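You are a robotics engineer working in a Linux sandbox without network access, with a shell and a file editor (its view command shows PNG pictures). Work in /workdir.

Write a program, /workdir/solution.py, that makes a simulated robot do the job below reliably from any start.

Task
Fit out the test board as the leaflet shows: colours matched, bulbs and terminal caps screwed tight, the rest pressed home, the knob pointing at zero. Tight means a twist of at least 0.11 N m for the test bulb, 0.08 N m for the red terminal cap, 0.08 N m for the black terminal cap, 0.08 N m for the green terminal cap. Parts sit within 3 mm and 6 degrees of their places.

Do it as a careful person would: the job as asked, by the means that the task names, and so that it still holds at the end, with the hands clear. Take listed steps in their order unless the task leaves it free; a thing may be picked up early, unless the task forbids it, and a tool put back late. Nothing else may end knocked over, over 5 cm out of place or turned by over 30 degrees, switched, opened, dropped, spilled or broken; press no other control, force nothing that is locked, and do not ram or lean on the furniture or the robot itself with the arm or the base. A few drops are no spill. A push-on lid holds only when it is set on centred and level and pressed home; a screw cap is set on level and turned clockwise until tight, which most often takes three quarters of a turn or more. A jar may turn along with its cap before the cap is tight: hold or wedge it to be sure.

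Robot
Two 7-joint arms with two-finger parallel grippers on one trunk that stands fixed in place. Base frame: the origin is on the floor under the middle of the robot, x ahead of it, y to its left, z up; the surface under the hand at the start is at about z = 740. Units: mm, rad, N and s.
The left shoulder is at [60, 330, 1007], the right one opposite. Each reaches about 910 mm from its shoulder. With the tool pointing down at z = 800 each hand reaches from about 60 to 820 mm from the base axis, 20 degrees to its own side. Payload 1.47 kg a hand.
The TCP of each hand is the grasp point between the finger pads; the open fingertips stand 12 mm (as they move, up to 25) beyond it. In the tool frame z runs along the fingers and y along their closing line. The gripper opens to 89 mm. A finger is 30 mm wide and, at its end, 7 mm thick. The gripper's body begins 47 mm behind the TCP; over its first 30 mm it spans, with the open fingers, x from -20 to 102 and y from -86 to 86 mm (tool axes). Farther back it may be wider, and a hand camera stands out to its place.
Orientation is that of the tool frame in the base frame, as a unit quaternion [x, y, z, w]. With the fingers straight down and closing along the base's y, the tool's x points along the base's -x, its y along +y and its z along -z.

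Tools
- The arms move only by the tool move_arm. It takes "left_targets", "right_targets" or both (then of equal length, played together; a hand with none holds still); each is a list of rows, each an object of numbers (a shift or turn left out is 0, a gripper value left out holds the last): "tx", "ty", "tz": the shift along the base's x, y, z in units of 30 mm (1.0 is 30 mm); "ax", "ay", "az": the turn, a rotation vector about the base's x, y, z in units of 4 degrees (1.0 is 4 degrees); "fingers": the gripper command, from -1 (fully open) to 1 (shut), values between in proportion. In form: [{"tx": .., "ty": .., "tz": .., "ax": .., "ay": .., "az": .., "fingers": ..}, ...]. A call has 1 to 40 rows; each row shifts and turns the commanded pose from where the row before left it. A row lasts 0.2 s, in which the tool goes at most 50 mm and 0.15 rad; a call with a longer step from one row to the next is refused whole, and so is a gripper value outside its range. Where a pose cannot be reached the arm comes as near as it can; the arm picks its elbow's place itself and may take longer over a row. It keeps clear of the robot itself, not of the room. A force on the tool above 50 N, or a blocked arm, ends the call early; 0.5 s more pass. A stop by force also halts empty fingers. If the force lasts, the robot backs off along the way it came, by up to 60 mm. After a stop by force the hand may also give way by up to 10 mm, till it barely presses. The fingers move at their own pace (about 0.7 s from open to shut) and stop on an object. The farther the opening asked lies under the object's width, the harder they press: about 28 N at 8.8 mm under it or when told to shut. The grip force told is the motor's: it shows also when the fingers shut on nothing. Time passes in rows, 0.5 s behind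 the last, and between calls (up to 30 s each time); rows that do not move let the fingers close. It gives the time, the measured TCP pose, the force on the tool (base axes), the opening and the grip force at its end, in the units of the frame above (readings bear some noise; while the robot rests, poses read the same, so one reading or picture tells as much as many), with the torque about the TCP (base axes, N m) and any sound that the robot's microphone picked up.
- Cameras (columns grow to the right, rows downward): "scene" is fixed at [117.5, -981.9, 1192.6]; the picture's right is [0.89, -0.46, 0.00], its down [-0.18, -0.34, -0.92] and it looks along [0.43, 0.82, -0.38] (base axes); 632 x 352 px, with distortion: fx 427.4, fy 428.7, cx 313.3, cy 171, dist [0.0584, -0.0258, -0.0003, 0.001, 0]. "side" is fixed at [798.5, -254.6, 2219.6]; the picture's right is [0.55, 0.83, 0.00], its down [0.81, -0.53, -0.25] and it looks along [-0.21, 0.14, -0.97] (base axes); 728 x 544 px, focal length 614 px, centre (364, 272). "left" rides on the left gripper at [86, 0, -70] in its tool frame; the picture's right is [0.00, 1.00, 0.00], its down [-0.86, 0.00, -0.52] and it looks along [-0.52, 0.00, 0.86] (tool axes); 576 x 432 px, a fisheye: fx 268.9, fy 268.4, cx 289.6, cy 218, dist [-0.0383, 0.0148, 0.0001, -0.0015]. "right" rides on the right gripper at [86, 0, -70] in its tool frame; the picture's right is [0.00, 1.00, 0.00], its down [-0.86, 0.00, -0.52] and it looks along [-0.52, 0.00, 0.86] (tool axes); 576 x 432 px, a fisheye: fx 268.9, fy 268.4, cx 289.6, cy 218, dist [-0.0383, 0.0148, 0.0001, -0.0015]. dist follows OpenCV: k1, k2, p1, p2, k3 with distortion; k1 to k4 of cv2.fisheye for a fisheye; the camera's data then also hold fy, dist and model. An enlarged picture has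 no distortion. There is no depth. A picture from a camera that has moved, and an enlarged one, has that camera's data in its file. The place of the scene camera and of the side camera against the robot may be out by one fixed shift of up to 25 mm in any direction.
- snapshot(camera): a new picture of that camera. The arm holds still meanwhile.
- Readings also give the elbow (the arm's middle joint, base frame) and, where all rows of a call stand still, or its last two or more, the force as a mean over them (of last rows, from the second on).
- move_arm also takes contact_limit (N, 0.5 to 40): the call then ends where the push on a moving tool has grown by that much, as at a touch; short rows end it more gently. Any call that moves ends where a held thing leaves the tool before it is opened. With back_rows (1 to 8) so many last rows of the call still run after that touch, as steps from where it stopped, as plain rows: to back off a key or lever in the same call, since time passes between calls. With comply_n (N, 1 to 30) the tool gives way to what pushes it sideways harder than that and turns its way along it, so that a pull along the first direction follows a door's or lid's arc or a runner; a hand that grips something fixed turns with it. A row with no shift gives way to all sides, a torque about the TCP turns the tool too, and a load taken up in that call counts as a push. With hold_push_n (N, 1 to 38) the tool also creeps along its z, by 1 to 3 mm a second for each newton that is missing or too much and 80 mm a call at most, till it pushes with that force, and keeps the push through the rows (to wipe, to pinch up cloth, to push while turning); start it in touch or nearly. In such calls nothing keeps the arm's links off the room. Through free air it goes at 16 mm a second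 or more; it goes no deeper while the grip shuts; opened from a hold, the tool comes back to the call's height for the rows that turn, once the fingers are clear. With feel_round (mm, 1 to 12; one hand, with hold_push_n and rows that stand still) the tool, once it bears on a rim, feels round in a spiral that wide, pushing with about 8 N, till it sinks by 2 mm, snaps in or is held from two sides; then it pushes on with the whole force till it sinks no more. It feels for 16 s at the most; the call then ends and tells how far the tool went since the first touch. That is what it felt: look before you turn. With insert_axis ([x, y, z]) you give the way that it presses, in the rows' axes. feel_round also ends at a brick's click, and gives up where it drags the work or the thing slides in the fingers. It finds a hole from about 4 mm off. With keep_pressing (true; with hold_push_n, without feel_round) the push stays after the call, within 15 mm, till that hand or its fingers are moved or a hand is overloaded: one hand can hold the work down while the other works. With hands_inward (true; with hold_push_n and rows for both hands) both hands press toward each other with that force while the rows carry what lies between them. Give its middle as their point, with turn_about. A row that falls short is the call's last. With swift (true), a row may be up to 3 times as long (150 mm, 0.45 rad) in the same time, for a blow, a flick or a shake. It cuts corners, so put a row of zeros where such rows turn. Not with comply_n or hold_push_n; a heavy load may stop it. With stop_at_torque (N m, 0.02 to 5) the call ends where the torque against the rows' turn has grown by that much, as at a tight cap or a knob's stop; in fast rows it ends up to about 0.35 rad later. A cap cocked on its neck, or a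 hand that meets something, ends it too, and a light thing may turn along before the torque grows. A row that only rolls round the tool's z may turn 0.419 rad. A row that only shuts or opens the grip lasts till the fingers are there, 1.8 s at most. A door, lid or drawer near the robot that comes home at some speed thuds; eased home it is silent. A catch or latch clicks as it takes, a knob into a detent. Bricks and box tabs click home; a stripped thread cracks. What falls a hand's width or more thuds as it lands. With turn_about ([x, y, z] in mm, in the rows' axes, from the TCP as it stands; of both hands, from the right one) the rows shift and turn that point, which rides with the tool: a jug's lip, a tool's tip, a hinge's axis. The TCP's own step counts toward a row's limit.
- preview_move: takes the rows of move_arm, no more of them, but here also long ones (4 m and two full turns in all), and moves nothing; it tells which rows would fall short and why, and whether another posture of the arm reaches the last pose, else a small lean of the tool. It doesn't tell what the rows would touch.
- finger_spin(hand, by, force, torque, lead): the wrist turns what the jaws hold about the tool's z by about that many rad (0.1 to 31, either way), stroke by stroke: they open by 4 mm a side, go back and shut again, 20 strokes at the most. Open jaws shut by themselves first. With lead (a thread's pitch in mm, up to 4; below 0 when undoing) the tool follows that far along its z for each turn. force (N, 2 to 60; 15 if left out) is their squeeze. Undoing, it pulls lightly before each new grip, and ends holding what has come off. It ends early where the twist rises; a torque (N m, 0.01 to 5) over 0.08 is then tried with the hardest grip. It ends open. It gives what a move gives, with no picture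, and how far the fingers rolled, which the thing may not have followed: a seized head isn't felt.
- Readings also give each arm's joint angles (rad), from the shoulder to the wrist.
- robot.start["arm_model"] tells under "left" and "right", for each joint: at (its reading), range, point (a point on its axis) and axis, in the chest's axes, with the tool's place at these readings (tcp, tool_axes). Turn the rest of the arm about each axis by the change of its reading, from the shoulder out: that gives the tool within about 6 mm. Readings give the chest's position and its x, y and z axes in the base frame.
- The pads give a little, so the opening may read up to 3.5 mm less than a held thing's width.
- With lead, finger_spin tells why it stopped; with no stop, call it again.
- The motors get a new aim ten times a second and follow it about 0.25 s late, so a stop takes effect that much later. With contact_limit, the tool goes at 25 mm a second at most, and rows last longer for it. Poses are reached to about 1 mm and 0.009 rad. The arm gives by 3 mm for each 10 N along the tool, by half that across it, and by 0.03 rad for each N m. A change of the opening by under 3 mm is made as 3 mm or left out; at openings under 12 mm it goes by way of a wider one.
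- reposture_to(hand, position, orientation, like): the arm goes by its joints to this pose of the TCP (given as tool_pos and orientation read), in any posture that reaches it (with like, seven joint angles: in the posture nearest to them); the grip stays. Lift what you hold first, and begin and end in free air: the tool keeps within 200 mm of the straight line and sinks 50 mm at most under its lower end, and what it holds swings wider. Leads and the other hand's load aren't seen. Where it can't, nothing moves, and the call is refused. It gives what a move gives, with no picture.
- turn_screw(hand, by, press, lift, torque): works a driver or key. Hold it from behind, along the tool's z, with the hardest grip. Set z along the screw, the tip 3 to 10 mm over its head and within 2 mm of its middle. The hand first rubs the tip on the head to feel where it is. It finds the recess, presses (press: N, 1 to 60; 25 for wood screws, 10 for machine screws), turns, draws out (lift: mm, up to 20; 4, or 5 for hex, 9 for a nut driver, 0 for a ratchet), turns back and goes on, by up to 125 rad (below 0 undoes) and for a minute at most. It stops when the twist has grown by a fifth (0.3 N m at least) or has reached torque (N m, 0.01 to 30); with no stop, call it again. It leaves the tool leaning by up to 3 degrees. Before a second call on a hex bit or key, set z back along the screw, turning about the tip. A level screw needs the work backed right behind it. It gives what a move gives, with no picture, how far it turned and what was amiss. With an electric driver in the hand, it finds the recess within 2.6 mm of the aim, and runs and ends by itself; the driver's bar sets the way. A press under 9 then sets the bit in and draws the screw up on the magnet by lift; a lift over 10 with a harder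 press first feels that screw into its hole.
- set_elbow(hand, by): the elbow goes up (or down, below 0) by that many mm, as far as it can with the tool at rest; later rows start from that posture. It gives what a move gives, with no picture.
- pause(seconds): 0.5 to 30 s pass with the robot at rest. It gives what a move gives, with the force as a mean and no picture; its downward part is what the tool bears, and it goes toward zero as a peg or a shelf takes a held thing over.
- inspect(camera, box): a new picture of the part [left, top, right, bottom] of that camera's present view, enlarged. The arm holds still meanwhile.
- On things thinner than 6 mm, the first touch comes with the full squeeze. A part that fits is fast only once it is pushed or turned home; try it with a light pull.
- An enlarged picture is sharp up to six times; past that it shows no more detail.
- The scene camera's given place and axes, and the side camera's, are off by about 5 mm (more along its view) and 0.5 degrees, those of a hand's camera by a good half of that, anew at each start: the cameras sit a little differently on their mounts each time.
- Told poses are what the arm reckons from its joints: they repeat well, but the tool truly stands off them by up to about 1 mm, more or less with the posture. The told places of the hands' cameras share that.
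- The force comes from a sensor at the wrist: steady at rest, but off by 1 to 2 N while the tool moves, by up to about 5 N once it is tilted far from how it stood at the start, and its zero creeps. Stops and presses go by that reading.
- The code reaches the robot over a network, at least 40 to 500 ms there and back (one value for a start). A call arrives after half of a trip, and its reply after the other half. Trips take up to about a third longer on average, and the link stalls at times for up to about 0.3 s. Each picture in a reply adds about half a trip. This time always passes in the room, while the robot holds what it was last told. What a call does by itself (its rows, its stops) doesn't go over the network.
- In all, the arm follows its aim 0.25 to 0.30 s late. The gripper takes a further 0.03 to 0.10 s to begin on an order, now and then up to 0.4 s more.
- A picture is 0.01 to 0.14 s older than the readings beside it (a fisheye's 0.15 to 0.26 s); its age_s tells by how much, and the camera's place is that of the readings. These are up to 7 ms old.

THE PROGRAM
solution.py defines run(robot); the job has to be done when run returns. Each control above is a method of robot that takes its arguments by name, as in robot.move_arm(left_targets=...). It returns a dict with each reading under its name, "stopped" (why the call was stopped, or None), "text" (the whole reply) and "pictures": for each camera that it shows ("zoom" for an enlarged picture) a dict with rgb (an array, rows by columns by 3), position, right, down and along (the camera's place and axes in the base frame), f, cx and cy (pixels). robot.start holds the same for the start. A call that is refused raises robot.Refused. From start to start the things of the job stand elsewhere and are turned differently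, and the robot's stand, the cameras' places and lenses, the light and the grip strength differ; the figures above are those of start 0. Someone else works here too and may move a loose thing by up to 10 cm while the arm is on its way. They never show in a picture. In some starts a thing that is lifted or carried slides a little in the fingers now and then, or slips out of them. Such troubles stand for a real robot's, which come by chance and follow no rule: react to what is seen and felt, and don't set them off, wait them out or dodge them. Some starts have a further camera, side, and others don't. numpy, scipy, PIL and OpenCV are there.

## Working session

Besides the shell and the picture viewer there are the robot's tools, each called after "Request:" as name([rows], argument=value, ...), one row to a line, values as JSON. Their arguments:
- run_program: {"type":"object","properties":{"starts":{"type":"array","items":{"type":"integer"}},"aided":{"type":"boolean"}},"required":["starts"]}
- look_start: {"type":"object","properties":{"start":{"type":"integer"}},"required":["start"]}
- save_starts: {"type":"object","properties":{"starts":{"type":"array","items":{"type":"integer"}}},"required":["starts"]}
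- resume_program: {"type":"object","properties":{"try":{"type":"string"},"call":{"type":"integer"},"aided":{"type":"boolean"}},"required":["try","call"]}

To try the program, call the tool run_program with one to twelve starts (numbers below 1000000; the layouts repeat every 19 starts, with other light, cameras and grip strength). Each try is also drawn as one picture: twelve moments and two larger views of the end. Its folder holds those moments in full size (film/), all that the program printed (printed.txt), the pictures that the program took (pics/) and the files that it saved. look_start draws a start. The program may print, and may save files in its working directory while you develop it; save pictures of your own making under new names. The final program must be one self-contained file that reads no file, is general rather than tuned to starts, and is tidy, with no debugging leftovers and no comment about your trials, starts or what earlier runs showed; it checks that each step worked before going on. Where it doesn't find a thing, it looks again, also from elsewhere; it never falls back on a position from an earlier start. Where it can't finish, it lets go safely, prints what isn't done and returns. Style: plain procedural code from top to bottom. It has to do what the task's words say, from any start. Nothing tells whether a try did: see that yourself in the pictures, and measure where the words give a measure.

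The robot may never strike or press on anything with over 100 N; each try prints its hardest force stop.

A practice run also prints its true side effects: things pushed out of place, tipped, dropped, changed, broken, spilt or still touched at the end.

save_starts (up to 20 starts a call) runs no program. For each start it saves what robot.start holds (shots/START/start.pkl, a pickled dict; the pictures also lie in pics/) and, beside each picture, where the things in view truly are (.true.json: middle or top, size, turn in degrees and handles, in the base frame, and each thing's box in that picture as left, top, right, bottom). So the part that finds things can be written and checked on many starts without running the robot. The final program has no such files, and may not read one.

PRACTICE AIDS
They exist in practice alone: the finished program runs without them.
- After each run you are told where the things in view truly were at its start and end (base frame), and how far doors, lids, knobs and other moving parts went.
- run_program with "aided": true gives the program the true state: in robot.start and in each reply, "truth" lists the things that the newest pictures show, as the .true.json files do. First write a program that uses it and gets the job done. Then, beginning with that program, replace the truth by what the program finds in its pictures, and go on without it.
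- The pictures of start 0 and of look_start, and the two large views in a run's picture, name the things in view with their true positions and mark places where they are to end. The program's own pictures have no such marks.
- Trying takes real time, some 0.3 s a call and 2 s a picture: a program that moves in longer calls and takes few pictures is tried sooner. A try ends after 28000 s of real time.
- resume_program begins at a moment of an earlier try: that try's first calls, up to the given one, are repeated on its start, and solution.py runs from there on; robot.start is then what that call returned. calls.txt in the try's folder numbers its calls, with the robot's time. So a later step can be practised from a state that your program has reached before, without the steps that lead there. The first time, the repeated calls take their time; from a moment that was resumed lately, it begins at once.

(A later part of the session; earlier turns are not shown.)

```bash
cd /workdir && wc -l dev/src/*.py && cat dev/src/i_work.py
```

```text
   169 dev/src/a_base.py
   172 dev/src/b_shapes.py
   291 dev/src/c_motion.py
    95 dev/src/d_views.py
   233 dev/src/e_scene.py
   177 dev/src/f_fit.py
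   283 dev/src/g_find.py
   304 dev/src/h_plan.py
   605 dev/src/i_work.py
  2329 total


# ---------------------------------------------------------------- keeping track of the parts

def missing_kinds():
    return [kind for kind in KINDS
            for _ in range(sum(k is kind for k, _ in STEPS) - sum(part.kind is kind for part in world.parts))]


def forget(part):
    world.parts = [other for other in world.parts if other is not part]
    world.held = {hand: None if held is part else held for hand, held in world.held.items()}
    redraw()


def lose(part, spot, why):
    """Gives up what is known of a part; the surroundings of the spot will be looked at next."""
    forget(part)
    world.to_look_at.append(np.r_[spot[:2], world.table])
    raise Setback("the " + part.kind.name + " " + why)


def take_stock(views):
    """Brings the list of loose parts up to date with new views."""
    views = [view for view in views if view is not None]
    for part in loose_parts():
        showing = views_of([view for view in views if shows(view, middle(part), part.kind.radius)], middle(part), 0)
        if len(showing) > 1:
            place, fit = settle(part, showing)
            log("  stock", part.kind.name, middle(part), part.fit, fit, apart(place, part.pose))  #DBG
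            if fit < 0.7 * min(part.fit, 1):
                forget(part)
    world.parts += detect(views, missing_kinds(), world.parts)
    redraw()


def look_round(spot, hands=HANDS):
    """Looks at a spot from three sides; again more aslant, where less gleams, if a part is still missing."""
    for slant in (0.25, 0.75):
        take_stock([look(spot, 190, 330, slant * side - Z, hands) for side in (Y, -Y, -X)])
        if not missing_kinds():
            return


def survey_again():
    world.survey_due, views = False, survey()
    map_fixtures(views)
    take_stock(views)


# ---------------------------------------------------------------- picking up and laying down

def withdraw(hand, vector):
    """Moves a hand straight out of a tight spot. After a push the arm may need to be told twice."""
    goal = shift(vector) @ tool(hand)
    if straight(hand, goal, 15) is None and not close(tool(hand), goal, 4, 5):
        straight(hand, goal, 15)


def shuts_on(hand, width):
    return -4.5 < set_fingers(hand, 0) - width < 2.5


def take(hand, part, own, grip_pose, use):
    """Notes that a hand, meant to be at grip_pose, has shut on a part whose pose was own; the pads centre it."""
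    off = apply(inverse(tool(hand)), grip_pose[:3, 3]) * [1, 0, 1]
    part.grip[hand] = shift(off) @ inverse(grip_pose) @ own
    part.pose, part.use, part.width = None, use, opening(hand)
    world.held[hand] = part
    redraw()


def check_held(hand):
    part = world.held[hand]
    if opening(hand) < min(part.width - 6, 5):
        lose(part, tool(hand)[:3, 3], "slipped out of the fingers")


def along_pads(grip, measured, pivot):
    """Of a measured change of grip, only what the pads allow: a slide along them and a swivel between them."""
    slide = (apply(measured @ inverse(grip), pivot) - pivot) * [1, 0, 1]
    return shift(pivot + slide) @ turn(Y, np.degrees(twist(grip, measured)[1])) @ shift(-pivot) @ grip


def check_grip(hand, cameras):
    """Measures how a part sits in a hand with the cameras of these hands. One alone only tells of a clear slide."""
    part, place, both = world.held[hand], tool(hand), len(cameras) > 1
    kind, grip = part.kind, part.grip[hand]
    views = [photo(camera, apply(place @ grip, kind.middle), kind.radius + 12) for camera in cameras]
    check_held(hand)
    points, sights = apply(grip, kind.points), [(view, place) for view in views]
    pinched = points[(np.abs(points[:, 0]) < 15) & (points[:, 2] < tip(part.width))]
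    downward = unit(-place[2, :3] * [1, 0, 1] + 0.01 * Z)
    axes = frame(np.cross(Y, downward), downward, pinched.mean(0) * [1, 0, 1] if len(pinched) else tip(part.width) * Z)
    measured, fit = refine(kind, grip, sights, axes, (2 if both else 0.4, 0.5, 2.5, 0.7, 3, 0.7))
    if fit < 0.9:
        wider = refine(kind, grip, sights, axes, (5 if both else 1, 0.5, 6, 1, 12, 1))
        measured, fit = wider if wider[1] > fit + 0.08 else (measured, fit)
    if not both:
        measured = along_pads(grip, measured, axes[:3, 3])
    elif kind.family == "capacitor":
        measured = inverse(place) @ find_pins(kind, place @ measured, views, 7 if part.use == "axial" else np.inf)
    if kind.family in ("cap", "knob"):
        measured = inverse(place) @ find_bore(kind, place @ measured, views)
    change = apply(measured, kind.bottom * Z) - apply(grip, kind.bottom * Z)
    slid = np.linalg.norm(change) > 2 or measured[:3, 2] @ grip[:3, 2] < np.cos(np.radians(6))
    log("  grip", kind.name, hand, len(cameras), "fit", fit, "foot moved", change, "turned", np.degrees(twist(grip, measured)), "SLID" * bool(slid))  #DBG
    event("grip", kind=kind.name, views=[v.number for v in views], before=tool(hand) @ grip, pose=tool(hand) @ measured, fit=fit)  #DBG
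    clear = fit > (0.42 if kind is BULB else 0.5)
    if clear and (both or slid):
        part.grip[hand] = measured
    if both and not clear or part.grip[hand][:3, 2] @ grip[:3, 2] < 0:
        part.use = "carry"
        raise Setback("the " + kind.name + " is not held as it should be")
    if kind is KNOB and part.use == "axial":
        part.grip[hand] = inverse(place) @ aim_pointer(place @ part.grip[hand], views[0])


def recognise(part, view):
    """Checks in a close view that a part lies where it was, and corrects its pose."""
    place, fit = examine(part, [view])
    log("  hover", part.kind.name, "fit", part.fit, fit, "moved", apply(place, part.kind.middle) - middle(part), np.degrees(twist(part.pose, place)))  #DBG
    event("hover", kind=part.kind.name, views=[view.number], before=part.pose, pose=place, fit=fit)  #DBG
    if fit < 0.55:
        lose(part, middle(part), "is not where it was")
    part.pose = place


def on_its_pins(part):
    return part.kind.family == "capacitor" and part.pose[2, 2] > 0.7 and not on_board(part.pose[:3, 3])


def in_a_rack(part):
    return on_its_pins(part) and bool(world.racks) and part.pose[2, 3] > world.table + 13


def work_loose(hand, gap):
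    """Rocks a gripped part under a pull, leaning it to and fro. Gives whether it comes free.

    The fingers creep up the part, so they grip afresh now and then, too quickly for it to sink back.
    """
    unladen, ahead = force_on(hand)[2], tool(hand)[:3, 0]
    rocking = np.outer([1, 0, 0, -1, -1, 0, 0, 1] * 3, 12 * tool(hand)[:3, 1])
    for _ in range(6):
        if nudge(hand, 5 * Z, 5 * Z, *rocking) or nudge(hand, 14 * ahead, *rocking) or nudge(hand, 4 * Z - 10 * ahead):
            return False
        log("  rocked", tool(hand)[:3, 3], force_on(hand), tool(OTHER[hand])[:3, 3], force_on(OTHER[hand]))  #DBG
        if force_on(hand)[2] > unladen - 2:
            return True
        nudge(hand, *[-2 * Z - 0.8 * ahead] * 5)
        set_fingers(hand, gap)
        if nudge(hand, -4 * Z) or not shuts_on(hand, world.held[hand].width):
            return False
    return False


def pick_up(grasp, stuck=False):
    """Grips a part and lifts it. Gives whether it came; one that stays stuck is let go again."""
    part, hand, planned = grasp.part, grasp.hand, squared(grasp.part)
    log("PICK", part.kind.name, hand, grasp.use, middle(part), "cost", float(grasp.cost), "z", (planned @ grasp.tool)[:3, 2], "w", float(grasp.width), float(grasp.gap))  #DBG
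    redraw()
    travel(hand, planned @ grasp.tool @ shift(-STANDOFF * Z), grasp.gap)
    recognise(part, photo(hand, middle(part), part.kind.radius + 20))
    place = part.pose @ facing(part.kind, part.pose, planned[:3, 0]) @ grasp.tool
    redraw([part])
    room = finger_room(place, grasp.width)
    if not close(place, planned @ grasp.tool, *((1.5, 2.5) if room is None else (15, 15))):
        raise Setback("the " + part.kind.name + " has to be taken otherwise")
    gap = grasp.gap if room is None else room[1]
    if abs(gap - opening(hand)) > 2:
        set_fingers(hand, gap)
    unladen, own, spot, part.shown = force_on(hand)[2], part.pose, middle(part), False
    if approach(hand, place, place[:3, 2]) < 2.5 and shuts_on(hand, grasp.width):
        take(hand, part, own, place, grasp.use)
        if stuck and not work_loose(hand, gap):
            let_go(hand, gap, own)
            withdraw(hand, STANDOFF * Z)
            return False
        withdraw(hand, 60 * Z)
        check_held(hand)
        if force_on(hand)[2] > unladen - 6 and tool(hand)[2, 3] > place[2, 3] + 40:
            return True
        approach(hand, place, -Z)
    world.failed_grasps.append(place)
    set_fingers(hand, gap)
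    withdraw(hand, -STANDOFF * place[:3, 2])
    lose(part, spot, "could not be picked up")


def fresh_grasp(old):
    """The best grasp with which the same hand can pull at a part, after a new look at it."""
    look_round(middle(old.part), [old.hand])
    for part in filter(in_a_rack, loose_parts(old.part.kind)):
        redraw([part])
        grasp = pulling_grasp(old.hand, part)
        redraw()
        if grasp is not None:
            return grasp
    raise Setback("the " + old.part.kind.name + " has to be taken otherwise")


def bear_down(hand, force):
    """Lets a hand that is in touch bear down till it reads this force."""
    inward = unit((SHOULDER[hand] - tool(hand)[:3, 3]) * [1, 1, 0])
    for _ in range(10):
        missing = min(force - force_on(hand)[2], 7)
        if missing > 1.5:
            nudge(hand, missing * (GIVE_OUT * inward - GIVE_UP * Z))


def pull_out(grasp):
    """Picks up a part that sticks in a rack while the other hand holds the rack down."""
    grasp = fresh_grasp(grasp)
    name, hand, place = grasp.part.kind.name, OTHER[grasp.hand], steadying(grasp)
    log("HOLD", None if place is None else place[:3, 2:].T, middle(grasp.part))  #DBG
    if place is None:
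        world.failed_grasps.append(squared(grasp.part) @ grasp.tool)
        raise Setback("the rack of the " + name + " cannot be held")
    travel(hand, shift(STANDOFF * Z) @ place, 0)
    unladen = force_on(hand)[2]
    try:
        approach(hand, shift(-5 * Z) @ place, -Z, slowly=9)
        for _ in range(4):
            bear_down(hand, unladen + 31)
            if not close(tool(hand), place, 25, 10):
                break
            grasp = fresh_grasp(grasp)
            if pick_up(grasp, stuck=True):
                return
        raise Setback("the " + name + " did not come free")
    finally:
        withdraw(hand, (STANDOFF + 25) * Z)


def drag(grasp):
    """Presses lightly on a part with the shut fingertips and slides it over the table."""
    part, hand = grasp.part, grasp.hand
    log("DRAG", part.kind.name, hand, middle(part), grasp.way, grasp.place[:3, 2])  #DBG
    redraw()
    travel(hand, shift(STANDOFF * Z) @ grasp.place, 0)
    if 1 < approach(hand, shift(-5 * Z) @ grasp.place, -Z, limit=3, slowly=9) < 9:
        follow(hand, between(tool(hand), shift(grasp.way) @ tool(hand), 2.5), hold_push_n=4)
    withdraw(hand, STANDOFF * Z)
    lose(part, middle(part), "had to be dragged free")


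def let_go(hand, gap, own):
    """Opens a hand; its part then has the given pose."""
    world.held[hand].pose, world.held[hand] = own, None
    set_fingers(hand, gap)
    redraw()


def put_down(hand):
    """Lays a hand's part on the bare table, where it is easy to take again."""
    part = world.held[hand]
    check_grip(hand, [hand])
    own = None if part.setbacks > 4 else better_place(part.kind, hand, part.grip[hand], part.width, tool(hand)[:3, 3])
    if own is None:
        own = any_place(part.kind, hand, part.grip[hand], tool(hand)[:3, 3])
    log("PUT", part.kind.name, hand, own[:3, 3], "z", (own @ inverse(part.grip[hand]))[:3, 2])  #DBG
    travel(hand, shift(55 * Z) @ own @ inverse(part.grip[hand]))
    check_grip(hand, [hand])
    lowest = apply(tool(hand) @ part.grip[hand], part.kind.corners)[:, 2].min()
    place = shift((world.table - lowest - 2) * Z) @ tool(hand)
    # A part that has swivelled in the fingers touches early, but gives way at a second touch.
    down = any(approach(hand, place, -Z, limit=4, slowly=7) < 10 for _ in range(4))
    check_held(hand)
    if not down:
        withdraw(hand, 50 * Z)
        world.to_look_at.append(np.r_[apply(own, part.kind.middle)[:2], world.table])
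        raise Setback("something is in the way of the " + part.kind.name)
    let_go(hand, part.width + 16, own)
    withdraw(hand, 20 * Z - 40 * place[:3, 2])


# ---------------------------------------------------------------- from hand to hand

MEETING = np.array([430.0, 0, 915])


def presented(giver):
    """A held part's pose in its hand, rolled so that its x points where the hand that holds it sideways is."""
    part = world.held[giver]
    return part.grip[giver] @ facing(part.kind, part.grip[giver], -Z if part.use == "side" else X)


def receiving(giver):
    """The tool pose and opening with which the other hand takes a part, clear of the giver's fingers."""
    part, own = world.held[giver], presented(giver)
    pads = apply(inverse(own), pad_points(round(part.width)))
    taken = pads[np.abs(pads[:, 0]) < 18, 2]
    if part.use != "axial":
        tips = shift(taken.max(initial=part.kind.hold - 2.5) * Z + 2.5 * Z) @ FROM_ABOVE
    else:
        tips = shift(taken.min(initial=part.kind.shank + 2.5) * Z - 17.5 * Z) @ SIDEWAYS @ shift(4.4 * Z)
    grip, width = gripped(part.kind, tips)
    return tool(giver) @ own @ inverse(grip), width


def present(giver):
    """Brings both hands together, at right angles or face to face, and measures the grip with both cameras."""
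    use = world.held[giver].use
    across = SIDE[OTHER[giver] if use == "axial" else giver] * Y
    own = frame(X + Z, -across, MEETING + 45 * Z) if use == "foot" else frame(Z + across, Z - across, MEETING)
    travel(giver, own @ inverse(presented(giver)))
    check_held(giver)
    place, width = receiving(giver)
    travel(OTHER[giver], place @ shift(-80 * Z), max(width + 18, 40))
    check_grip(giver, [giver, OTHER[giver]])
    world.held[giver].shown = True


def hand_over(giver):
    """Passes a part from a hand that holds it by the shank to one that takes it from the top, or back."""
    part, taker = world.held[giver], OTHER[giver]
    log("PASS", part.kind.name, giver, part.use)  #DBG
    present(giver)
    place, width = receiving(giver)
    own, given_width = tool(giver) @ part.grip[giver], part.width
    if width < 8 or approach(taker, place, place[:3, 2]) > 2.5 or not shuts_on(taker, width):
        set_fingers(taker, width + 18)
        withdraw(taker, -80 * place[:3, 2])
        raise Setback("the " + part.kind.name + " could not be passed on")
    take(taker, part, own, place, "side" if part.use == "axial" else "axial")
    let_go(giver, given_width + 20, None)
    withdraw(giver, -70 * tool(giver)[:3, 2])
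    check_grip(taker, [taker, giver])


# ---------------------------------------------------------------- setting parts in

PITCH = {"bulb": 3.6, "cap": 1.0}
TWIST = {"bulb": 0.15, "cap": 0.12}
LEAST_ROLL = 12.0  # rad; a thread that gets tight sooner is cocked
HEIGHT_DOUBT = 4.0  # by which a height felt with an arm may be out
PUSH = {"fuse": 24, "capacitor": 24, "link": 12, "knob": 8, "lens": 6, "bulb": 5, "cap": 5}  # with the part in the grip
GIVE_UP, GIVE_OUT = 0.85, 0.27  # mm by which an arm gives for each newton that it bears


def height_over(hand, seat):
    return (tool(hand) @ world.held[hand].grip[hand] - seat)[2, 3]


def force_on(hand):
    return np.array(world.readings[hand + "_ft_force"])


def nudge(hand, *vectors, **options):
    """Shifts a hand's aim by one step after the other. Returns why it was stopped, or None."""
    rows = [dict(zip(("tx", "ty", "tz"), (vector / 30).tolist())) for vector in vectors]
    return call("move_arm", **{hand + "_targets": rows + [{}, {}]}, **options)["stopped"]


def snapped():
    """Whether something has snapped in, and has not popped out again."""
    return [sound for sound in world.sounds if sound in ("snap", "pop")][-1:] == ["snap"]


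def sink(hand, goal, force, pinned=False):
    """Pushes a hand down step by step till it is as low as a point, bears with this force or something snaps.

    The hand keeps over the point till it first bears, and from then on gives way sideways, unless it is pinned.
    """
    zero, aim = force_on(hand), tool(hand)[:3, 3]
    inward = unit((SHOULDER[hand] - goal) * [1, 1, 0])
    push, lean, guided, world.sounds = 0 * Z, 0.0, False, []
    for _ in range(24):
        bearing, miss = pinned or push[2] > 1.5, goal - tool(hand)[:3, 3]
        guided = not pinned and (guided or bearing)
        stride = min(4 if bearing else 2.5, GIVE_UP * (force + 2 - push[2]))
        more_lean = bearing * GIVE_OUT * (push[2] + stride / GIVE_UP) - lean
        aside = more_lean * inward + (0.2 * push * bearing + 0.7 * miss * (not guided)) * [1, 1, 0]
        if nudge(hand, aside - stride * Z) if push[2] < 26 else nudge(hand, aside, hold_push_n=min(push[2] + 8, 38)):
            return  # stopped, and so eased already
        aim, lean, push = aim + aside - stride * Z, lean + more_lean, force_on(hand) - zero
        log("     sink", float(stride), tool(hand)[:3, 3] - goal, "F", push, world.sounds)  #DBG
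        if push[2] > force or tool(hand)[2, 3] < goal[2] or snapped():
            break
    nudge(hand, np.clip(tool(hand)[:3, 3] - aim, -15, 42))
    log("     eased", tool(hand)[:3, 3] - goal, "F", force_on(hand) - zero, world.sounds)  #DBG


def lead_in(hand, seat):
    """Sets a held part into its seat, feeling for the way if it must. Gives whether it sits there."""
    part = world.held[hand]
    kind, place = part.kind, seat @ inverse(part.grip[hand])
    well_in = kind.rim - (4 if kind.family in PITCH else 2.5)
    if approach(hand, shift((kind.rim + 3) * Z) @ place, -Z) > 5:
        return False
    log("  over", (tool(hand) - place)[:3, 3])  #DBG
    sink(hand, place[:3, 3] - 2.5 * Z, min(PUSH[kind.family], 12))
    if not snapped() and height_over(hand, seat) > (kind.rim - 1 if kind.family == "capacitor" else well_in):
        nudge(hand, 0 * Z, hold_push_n=10, feel_round=3 if kind.small or part.setbacks else 2, insert_axis=[0, 0, -1])
        log("  felt", (tool(hand) - place)[:3, 3], world.sounds)  #DBG
    if not snapped() and PUSH[kind.family] > 12 and height_over(hand, seat) < kind.rim - 0.6:
        sink(hand, np.r_[tool(hand)[:2, 3], place[2, 3] - 2.5], PUSH[kind.family])
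    if snapped():
        return True
    check_grip(hand, [hand])
    height = height_over(hand, seat)
    log("  sits", float(height), apart(tool(hand) @ part.grip[hand], shift(height * Z) @ seat))  #DBG
    return height < well_in and close(tool(hand) @ part.grip[hand], shift(height * Z) @ seat, 4.5, 4 if kind is KNOB else 8)


def touch_top(hand, kind, seat):
    """Feels for a part's top with the shut fingertips. Gives by how much it stands higher than when it is home."""
    on_top = frame(tool(hand)[:3, 0], -Z, seat[:3, 3] + (kind.top + tip(0) + 0.4) * Z)
    straight(hand, shift((kind.rim + 6) * Z) @ on_top, 15)
    set_fingers(hand, 0)
    approach(hand, shift(-7 * Z) @ on_top, -Z, limit=4, slowly=kind.rim + 8)
    log("  touch at", float((tool(hand) - on_top)[2, 3]), world.sounds)  #DBG
    return (tool(hand) - on_top)[2, 3]


def press_home(hand, kind, seat):
    """Presses a part home unless it has snapped in already. Gives whether it is fast, and its height."""
    height = touch_top(hand, kind, seat)
    home = tool(hand)[:3, 3] - height * Z
    if not snapped() and height > -HEIGHT_DOUBT:
        sink(hand, home - HEIGHT_DOUBT * Z, 37.2, pinned=True)
        height = tool(hand)[2, 3] - home[2]
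        if snapped() and height > HEIGHT_DOUBT:
            height = touch_top(hand, kind, seat)
    return snapped(), height


def screw_tight(hand, kind, seat):
    """Screws a part down, and off again unless it gets tight after all its turns. Gives whether it is, and its height."""
    gap, rolled, tight = opening(hand), 0.0, False
    for _ in range(6):
        if not tight and rolled < 40:
            text = call("finger_spin", hand=hand, by=22, force=15, torque=TWIST[kind.family], lead=PITCH[kind.family])["text"]
            rolled += sum(map(float, re.findall(r"fingers rolled: (-?[\d.]+)", text)))
            tight = "rose to the torque" in text
    fast = tight and rolled > LEAST_ROLL
    if not fast:
        call("finger_spin", hand=hand, by=-min(rolled + 4, 25), force=15, torque=0.3, lead=-PITCH[kind.family])
        set_fingers(hand, gap)
    return fast, touch_top(hand, kind, seat)


def turn_to_zero(hand, seat):
    """Turns the knob till its pointer is seen to stand at zero. Gives whether it does."""
    for _ in range(8):
        set_fingers(hand, 50)
        error = twist(aim_pointer(seat, photo(hand, apply(seat, KNOB.middle), KNOB.radius + 12)), seat)[2]
        log("  pointer off", float(np.degrees(error)))  #DBG
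        if abs(error) < np.radians(3.5):
            return True
        place = frame(tool(hand)[:3, 0], -Z, apply(seat, (KNOB.hold + tip(32)) * Z))
        approach(hand, place, -Z)
        set_fingers(hand, 0)
        follow(hand, between(tool(hand), tool(hand) @ turn(Z, -np.degrees(error)), 5), stop_at_torque=0.2)
        set_fingers(hand, 50)
        withdraw(hand, 50 * Z)
    return False


def set_in(hand):
    """Brings a part held from the top to its seat and makes it fast there."""
    part = world.held[hand]
    kind = part.kind
    way = seating(kind, hand, part.grip[hand], part.width)
    if way is None:
        part.setbacks += 2
        raise Setback("the " + kind.name + " cannot be set in as it is held")
    seat = way[1]
    log("SET", kind.name, hand, seat[:3, 3], "cost", float(way[0]))  #DBG
    travel(hand, shift(45 * Z) @ seat @ inverse(part.grip[hand]))
    check_grip(hand, [hand])
    room = finger_room(seat @ inverse(part.grip[hand]), part.width)
    gap = part.width + 8 if room is None else room[1]
    if not lead_in(hand, seat):
        withdraw(hand, 45 * Z)
        part.shown = False
        raise Setback("the " + kind.name + " did not go in")
    on_axis = frame(tool(hand)[:3, 0], -Z, [*(tool(hand) @ part.grip[hand])[:2, 3], tool(hand)[2, 3]])
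    let_go(hand, gap, seat)
    if kind.family in PITCH:
        straight(hand, on_axis, 3)
    fast, height = (screw_tight if kind.family in PITCH else press_home)(hand, kind, seat)
    withdraw(hand, 40 * Z)
    if height < -HEIGHT_DOUBT:
        lose(part, seat[:3, 3], "is not in its seat")
    part.done = fast and height < HEIGHT_DOUBT
    if not part.done:
        part.pose = shift(height * Z) @ seat
        part.setbacks += 1
        raise Setback("the " + kind.name + " is not fast in its seat")
    if kind is KNOB and not turn_to_zero(hand, seat):
        world.not_done.append("the knob's pointer")
    set_fingers(hand, 60)  #DBG
    view = photo(hand, middle(part), part.kind.radius + 15)  #DBG
    place, fit = refine(part.kind, seat, [(view, np.eye(4))], seat, (0.5, 0.5, 3, 1, 1, 2))  #DBG
    place = aim_pointer(place, view) if part.kind is KNOB else place  #DBG
    log("  seated", part.kind.name, fit, (place - seat)[:3, 3], np.degrees(twist(seat, place)))  #DBG
    event("seated", kind=part.kind.name, views=[view.number], before=seat, pose=place, fit=fit)  #DBG


# ---------------------------------------------------------------- the job

def holding_hand():
    return next((hand for hand in HANDS if world.held[hand] is not None), None)


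def fetch(kind):
    """Picks up a part of this kind, or clears the way for that."""
    grasp = choose_grasp(kind)
    if grasp is None:
        part = loose_parts(kind)[0]
        lose(part, middle(part), "cannot be reached")
    if in_a_rack(grasp.part):
        pull_out(grasp)
    elif grasp.use == "drag":
        drag(grasp)
    else:
        pick_up(grasp)


def advance(kind):
    """Takes the next step toward having a part of this kind in its seat. Gives whether it is there."""
    hand = holding_hand()
    if hand is not None:
        part = world.held[hand]
        check_held(hand)
        unwanted = part.kind is not kind or part.use == "carry" or part.setbacks > 2
        if unwanted and (part.use != "axial" or part.kind.small or part.setbacks > 4):
            put_down(hand)
            part.setbacks = 0
        elif unwanted or part.use != "axial":
            hand_over(hand)
        elif not part.shown and (part.kind.family == "capacitor" or part.setbacks > 0):
            present(hand)
        else:
            set_in(hand)
            return True
    elif world.to_look_at:
        look_round(world.to_look_at.pop())
    elif world.survey_due or not loose_parts(kind):
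        survey_again()
    else:
        fetch(kind)
    return False


def make_safe():
    """Takes the next step toward laying down any capacitor that stands on its pins, where it may topple
    or work a rack out of place. Gives whether none stands."""
    standing = list(filter(on_its_pins, loose_parts()))
    if holding_hand() or world.to_look_at:
        return advance(None)
    if standing:
        world.survey_due = True
        fetch(standing[0].kind)
    return not standing


def persist(step, *arguments):
    """Takes steps toward an aim until it is reached or too much has gone wrong. Gives whether it is reached."""
    setbacks, last_survey = 0, world.surveys + 4
    for _ in range(80):
        try:
            if step(*arguments):
                return True
        except (Setback, ValueError) as setback:  # the second comes of a picture that offers nothing to fit
            print("Setback:", setback)
            log("SETBACK", setback, "" if isinstance(setback, Setback) else traceback.format_exc())  #DBG
            setbacks += 1
            world.survey_due |= setbacks % 4 == 0
            if holding_hand():
                world.held[holding_hand()].setbacks += 1
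        if setbacks > 14 or world.surveys >= last_survey:
            break
    return False


def hands_clear():
    """Lays down whatever is still held and takes both hands away from the table."""
    for hand in HANDS * 3:
        try:
            if world.held[hand] is not None:
                put_down(hand)
            rest(hand)
        except Setback as setback:
            print("Setback:", setback)
            if world.held[hand] is not None:
                world.held[hand].setbacks = 9


def run(robot):
    begin(robot)
    try:
        take_stock(get_bearings())
    except Setback as setback:
        print("Nothing is done:", setback)
        return
    world.survey_due = bool(missing_kinds())
    persist(make_safe)
    while world.steps:
        if not persist(advance, world.steps[0][0]):
            world.not_done.append(world.steps[0][0].name)
        world.steps.pop(0)
    hands_clear()
    print("Not done: " + ", ".join(world.not_done) if world.not_done else "The board is fitted out.")
```

```bash
cd /workdir && cat dev/src/h_plan.py
```

```text
# ---------------------------------------------------------------- choosing grasps and places
# A grasp's use is "axial" (from the top, ready to set the part in), "side" or "foot" (by the shank, across or along
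# it, ready to pass it on) or "carry" (anyhow, only to lay it elsewhere). A grip is a part's pose in the tool frame.

STANDOFF = 65.0
SURE_DEPTH = 2.5  # a grasp must still hold if the fingers stop this much too early
SIDEWAYS = frame(-Z, -X)
FROM_ABOVE = frame(X, -Z)
LENGTHWISE = frame(Y, -X)
FINGER_ROOM = ((18, 4, 0), (12, 2, 3), (14, 0, 6), (7, 2, 9), (5, 0, 16))  # spare opening, margin, cost


def gripped(kind, tips):
    """The grip and the opening when the middle of the fingertips has this pose in the part's frame."""
    x, y, z = apply(inverse(tips), kind.points).T
    y = y[(np.abs(x) < 15) & (z < 0) & (z > -40)]
    y = y if len(y) > 2 else np.zeros(1)
    return inverse(tips @ shift([0, (y.max() + y.min()) / 2, -tip(np.ptp(y))])), np.ptp(y)


def facing(kind, place, direction):
    """The roll about a part's axis, as far as its shape is the same, that turns its x toward a direction."""
    x, y, _ = direction @ place[:3, :3]
    degrees = np.degrees(np.arctan2(y, x))
    return turn(Z, degrees if kind.round else 180 * round(degrees / 180))


def squared(part):
    """A part's pose with x up if it lies, and ahead if it stands."""
    return part.pose @ facing(part.kind, part.pose, Z if abs(part.pose[2, 2]) < 0.9 else X)


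def attitudes(kind, use):
    """Orientations of the tool in a part's frame, each with a cost."""
    rolls = [turn(Z, roll) for roll in range(0, 360, 12 if kind.round else 180 if use in ("side", "foot") else 90)]
    if use == "axial":
        return [(0, roll @ FROM_ABOVE) for roll in rolls]
    if use == "foot":
        return [(8, roll) for roll in rolls]
    if use == "side":
        return [(6 + abs(pitch) / 2, roll @ SIDEWAYS @ turn(Y, pitch)) for roll in rolls for pitch in (0, -10, 10)]
    leans = {"fuse": (0, -12, 12), "lens": ()}.get(kind.family, (0,))
    return ([(0, roll @ SIDEWAYS @ turn(Y, pitch)) for roll in rolls for pitch in range(0, 360, 12)]
            + [((20 if kind is BULB else 8) + abs(lean) / 2, turn(Z, roll) @ LENGTHWISE @ turn(Z, flip) @ turn(X, lean))
               for roll, flip, lean in product(range(0, 360, 12), (0, 180), leans)])


def footholds(kind, use, attitude):
    """Poses of the fingertips in a part's frame, each with a cost, the cheapest first."""
    if use == "axial":
        return [(rise, shift((kind.hold + rise) * Z) @ attitude) for rise in (0, 2.5, 5)]
    if use == "foot":
        return [(0, shift(kind.shank * Z) @ attitude)]
    heights = [kind.shank - 15] if use == "side" else kind.waists
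    centred = use == "side" or kind is LINK and abs(attitude[2, 1]) > 0.9  # a pad must bear on both pins or on none
    spots = product(enumerate(heights), (0,) if centred else (0, -7, 7, -11.5, 11.5), (9, 6.5, 4.4, 3))
    return sorted(((2 * k + abs(across) / 3 + 12 / depth, shift(height * Z) @ attitude @ shift([across, 0, depth]))
                   for (k, height), across, depth in spots), key=lambda foothold: foothold[0])


def finger_room(place, width):
    """The cost and the opening with which the fingers can come to a pose and shut there, or None."""
    shut = apply(place, pad_points(round(width))) - 1.2 * Z
    if free(shut, 0):
        for spare, margin, cost in FINGER_ROOM:
            if free(shut, margin) and free(apply(place, hand_points(round(width + spare))) - 1.2 * Z, margin):
                return cost, min(width + spare, OPEN)
    return None


def effort(hand, place, back=STANDOFF):
    """How hard it is for an arm to work at a pose, and to come from above or behind it; None if it cannot."""
    q = posture(hand, place)
    if q is None or not fits(hand, place, q, PALM_POINTS, 4):
        return None
    for stop in (place, shift(back * Z) @ place, place @ shift(-back * Z)):
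        there = posture(hand, stop, q)
        if (there is None or strain(there) > 2.1 or np.abs(there[:, None] - JOINT_RANGE).min() < 0.08
                or gap_between_arms(limb(hand, stop, there, PALM_POINTS), RESTING_LIMB[OTHER[hand]]) < 50):
            return None
    return 4 * strain(q) + 2 * max(1.3 - q[3], 0) + 20 * max(q[3] - 2.5, 0) + 0.2 * abs(q[6])


def grasps(hand, part, use):
    """Yields the grasps of one use with which a hand can take a part, the more upright ones first."""
    own, options = squared(part), []
    for cost, attitude in attitudes(part.kind, use):
        _, closing, along = (own @ attitude)[2, :3]
        tilt, skew = np.degrees(np.arccos(np.clip(-along, -1, 1))), np.degrees(np.arcsin(min(abs(closing), 1)))
        if tilt < 62 and skew < 36:
            options.append((cost + tilt / 4 + skew / 3, attitude))
    for cost, attitude in sorted(options, key=lambda option: option[0]):
        if posture(hand, pose((own @ attitude)[:3, :3], middle(part)) @ shift(-25 * Z)) is None:
            continue
        best = None
        for extra, tips in footholds(part.kind, use, attitude):
            if (best is None or cost + extra < best.cost) and apply(own @ tips, [15 * X, -15 * X])[:, 2].min() > world.table + 1.2:
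                grip, width = gripped(part.kind, tips)
                tried = any(close(own @ inverse(grip), failed, 8, 15) for failed in world.failed_grasps)
                room = None if tried or width < 8 else finger_room(own @ inverse(grip), width)
                if (room is not None and (best is None or cost + extra + room[0] < best.cost)
                        and gripped(part.kind, tips @ shift(-SURE_DEPTH * Z))[1] > width - 1.5):
                    best = SimpleNamespace(part=part, hand=hand, use=use, tool=inverse(grip), width=width,
                                           gap=room[1], cost=cost + extra + room[0])
        if best is not None:
            work = effort(hand, own @ best.tool)
            if work is not None:
                best.cost += work
                yield best


def grip_of(grasp):
    return inverse(squared(grasp.part) @ grasp.tool) @ grasp.part.pose


def next_seat(kind):
    return world.board @ next(seat for step_kind, seat in world.steps + STEPS if step_kind is kind)


def seating(kind, hand, grip, width):
    """The cost and the part's pose for the easiest way to bring a part so gripped to its seat, or None."""
    options = []
    for roll in range(0, 360, {"knob": 360, "bulb": 30, "lens": 30, "cap": 30}.get(kind.family, 180)):
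        seat = next_seat(kind) @ turn(Z, roll)
        place = seat @ inverse(grip)
        room, work = finger_room(place, width), effort(hand, place, 48)
        if room is not None and work is not None:
            options.append((room[0] + work, seat))
    return min(options, key=lambda option: option[0], default=None)


def setting_hands(kind):
    """The hands that can set a part in once it has been passed to them, with the cost."""
    grip, width = gripped(kind, shift(max(kind.shank + 2.5, kind.hold) * Z) @ FROM_ABOVE)
    ways = {hand: seating(kind, hand, grip, width) for hand in HANDS}
    return {hand: way[0] for hand, way in ways.items() if way is not None}


def direct_grasp(part, setters):
    """The best grasp that brings a part to its seat without laying it down again, or None."""
    options = []
    for hand, cost in setters.items():
        options += [(cost + grasp.cost, grasp) for use in ("side", "foot")
                    for grasp in islice(grasps(OTHER[hand], part, use), 3)]
        for grasp in islice(grasps(hand, part, "axial"), 30):
            way = seating(part.kind, hand, grip_of(grasp), grasp.width)
            if way is not None:
                options.append((way[0] + grasp.cost, grasp))
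    return min(options, key=lambda option: option[0], default=(0, None))[1]


def clearings(kind, near):
    """Bare spots on the table, the roomy ones that both arms reach first."""
    bare = (world.heights[0] < world.table + 0.5) & footprint(world.table_top)
    room = CELL * cv2.distanceTransform(np.uint8(bare), cv2.DIST_L2, 5)[::7, ::7].ravel()
    spots = MAP_CORNER + CELL * np.indices(MAP_SHAPE)[:, ::7, ::7].reshape(2, -1).T
    reach = np.max([np.linalg.norm(spots - SHOULDER[hand][:2], axis=1) for hand in HANDS], axis=0)
    edge = spots[:, 0] - world.table_top[:, 0].min()
    cost = (np.maximum(kind.radius + 25 - room, 0) + np.maximum(reach - 620, 0) / 4 + np.maximum(65 - edge, 0) / 2
            + np.linalg.norm(spots - near[:2], axis=1) / 100)
    for doubtful in world.to_look_at:
        room[np.linalg.norm(spots - doubtful[:2], axis=1) < 70] = 0
    chosen = []
    for k in np.argsort(cost + 1000 * (room < 0.6 * kind.radius + 12))[:600]:
        if all(np.linalg.norm(spots[k] - spot) > 25 for spot in chosen):
            chosen.append(spots[k])
    return chosen[:40]


def better_place(kind, hand, grip, width, near):
    """A pose on the bare table where a hand can lay a part so gripped and from where it can go to its seat."""
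    setters, best = setting_hands(kind), None
    toward_wrist = facing(kind, grip, -Z)
    ways = [turn(Y, tilt) @ turn(Z, 180) @ inverse(toward_wrist) for tilt in kind.rests]
    for count, spot in enumerate(clearings(kind, near)):
        if best is not None and best[0] < 12 + 2 * count:
            break
        for attitude, yaw in product(ways, range(0, 360, 30)):
            rest_pose = laid(kind, turn(Z, yaw) @ attitude, spot, world.table)
            place = rest_pose @ inverse(grip)
            if place[2, 2] > -0.4 or not free(apply(rest_pose, kind.points[::3]) + 0.5 * Z, 8):
                continue
            room = finger_room(shift(0.5 * Z) @ place, width)
            work = None if room is None else effort(hand, place)
            onward = None if work is None else direct_grasp(SimpleNamespace(kind=kind, pose=rest_pose), setters)
            if onward is not None and (best is None or count + room[0] + work + onward.cost < best[0]):
                best = count + room[0] + work + onward.cost, rest_pose
    return None if best is None else best[1]


def any_place(kind, hand, grip, near):
    """A pose on the bare table where a hand that points straight down can leave a part so gripped."""
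    for spot in clearings(kind, near):
        own = laid(kind, frame([*(spot - SHOULDER[hand][:2]), 0], -Z) @ grip, spot, world.table)
        if effort(hand, own @ inverse(grip)) is not None:
            return own
    raise Setback("there is no place to lay the " + kind.name)


def carrying_grasp(part):
    """The best grasp with which a part can be moved to a better place, or None."""
    options = [grasp for hand in HANDS for grasp in islice(grasps(hand, part, "carry"), 12)]
    for grasp in sorted(options, key=lambda grasp: grasp.cost)[:8]:
        if better_place(part.kind, grasp.hand, grip_of(grasp), grasp.width, middle(part)) is not None:
            return grasp
    return None


def loose_parts(kind=None):
    return [part for part in world.parts if part.pose is not None and not part.done and (kind is None or part.kind is kind)]


def best_grasp(part, setters):
    """The best grasp of a part: one that leads straight to its seat, unless moving it first is much easier."""
    direct = direct_grasp(part, setters)
    carrying = carrying_grasp(part) if direct is None or direct.cost > 20 else None
    if carrying is not None:
        carrying.cost += 18
    return min(filter(None, (direct, carrying)), key=lambda grasp: grasp.cost, default=None)


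def pressing(spot, tilts=(0, 15, -15, 30, -30, 45, -45)):
    """Tool poses in which the shut fingertips bear on a spot."""
    for tilt, yaw in product(tilts, range(0, 360, 30)):
        yield frame(heading(yaw), -Z, spot) @ turn(Y, tilt) @ shift([15 * np.sign(tilt), 0, -tip(0)])


def rack_under(part):
    """The middle of the top of the rack that is nearest to a part."""
    return min((rack[1::2].mean(0) for rack in world.racks), key=lambda top: np.linalg.norm(top - middle(part)))


def pulling_grasp(hand, part):
    """The best grasp of a part that stands on a rack, with the camera turned away from the rack's middle; or None."""
    away = unit(middle(part) - rack_under(part))
    return min(grasps(hand, part, "axial"), default=None,
               key=lambda grasp: grasp.cost - 100 * (squared(part) @ grasp.tool)[:3, 0] @ away)


def steadying(grasp):
    """How the other hand can hold down the rack on which a part stands while this grasp takes it; or None."""
    hand, rack, taking = OTHER[grasp.hand], rack_under(grasp.part), squared(grasp.part) @ grasp.tool
    taker = [limb(grasp.hand, stop, posture(grasp.hand, taking), hand_points(round(grasp.gap)))
             for stop in (taking, shift(STANDOFF * Z) @ taking)]
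    for share in (0.3, 0.2, 0.1, 0):  # the nearer to the part, the less the rack can tip
        for place in pressing(rack + share * (middle(grasp.part) - rack) * [1, 1, 0], (30, 45, 53)):
            if (finger_room(shift(3 * Z) @ place, 0) and effort(hand, place) is not None and all(
                    gap_between_arms(limb(hand, place, posture(hand, place), hand_points(0)), other) > 45 for other in taker)):
                return place
    return None


def dragging(part, setters):
    """How the shut fingertips, pressed on a part's top, can drag it to where it can be gripped; or None."""
    points = apply(part.pose, part.kind.points)
    crest = points[points[:, 2] > points[:, 2].max() - 1].mean(0)
    core, on_table = 0.8 * points + 0.2 * middle(part), footprint(world.table_top)
    ways = [distance * heading(bearing) for distance in (25, 50, 75, 100) for bearing in range(0, 360, 20)]
    rolls = part.kind.round and not part.kind.small
    for way in sorted(ways, key=lambda way: np.linalg.norm(way) + rolls * np.linalg.norm(np.cross(way, part.pose[:3, 2]))):
        if (all(free(core + share * way, 0) for share in (0.25, 0.5, 0.75)) and free(points + way + Z, 0)
                and on_table[cells(points + way + 25 * unit(way))].all()
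                and best_grasp(SimpleNamespace(kind=part.kind, pose=shift(way) @ part.pose), setters)):
            for place, hand in product(pressing(crest), HANDS):
                if all(finger_room(stop, 0) and effort(hand, stop) is not None for stop in (place, shift(way) @ place)):
                    return SimpleNamespace(part=part, hand=hand, use="drag", place=place, way=way)
    return None


def on_its_seat(part):
    return np.linalg.norm((part.pose - next_seat(part.kind))[:2, 3]) < 6


def choose_grasp(kind):
    """The grasp with which to go on: of a part of this kind if at all possible, else of one that is in its way.

    Failing that, or after several missed grips, a way to drag the part free.
    """
    wanted, options = list(filter(on_its_seat, loose_parts(kind))) or loose_parts(kind), []
    redraw(wanted)
    setters = setting_hands(kind)
    for part in wanted:
        redraw([part])
        missed = sum(np.linalg.norm(failed[:3, 3] - middle(part)) < 60 for failed in world.failed_grasps)
        options.append(best_grasp(part, setters) if missed < 3 else None)
    if any(options):
        return min(filter(None, options), key=lambda grasp: grasp.cost)
    for part, neighbour in product(wanted, loose_parts()):
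        if neighbour is not part and np.linalg.norm(middle(part) - middle(neighbour)) < 90:
            redraw([part, neighbour])
            if best_grasp(part, setters):
                redraw([neighbour])
                grasp = carrying_grasp(neighbour)
                if grasp is not None:
                    return grasp
    world.failed_grasps.clear()
    for part in wanted:
        redraw([part])
        grasp = dragging(part, setters)
        if grasp is not None:
            return grasp
    return None
```

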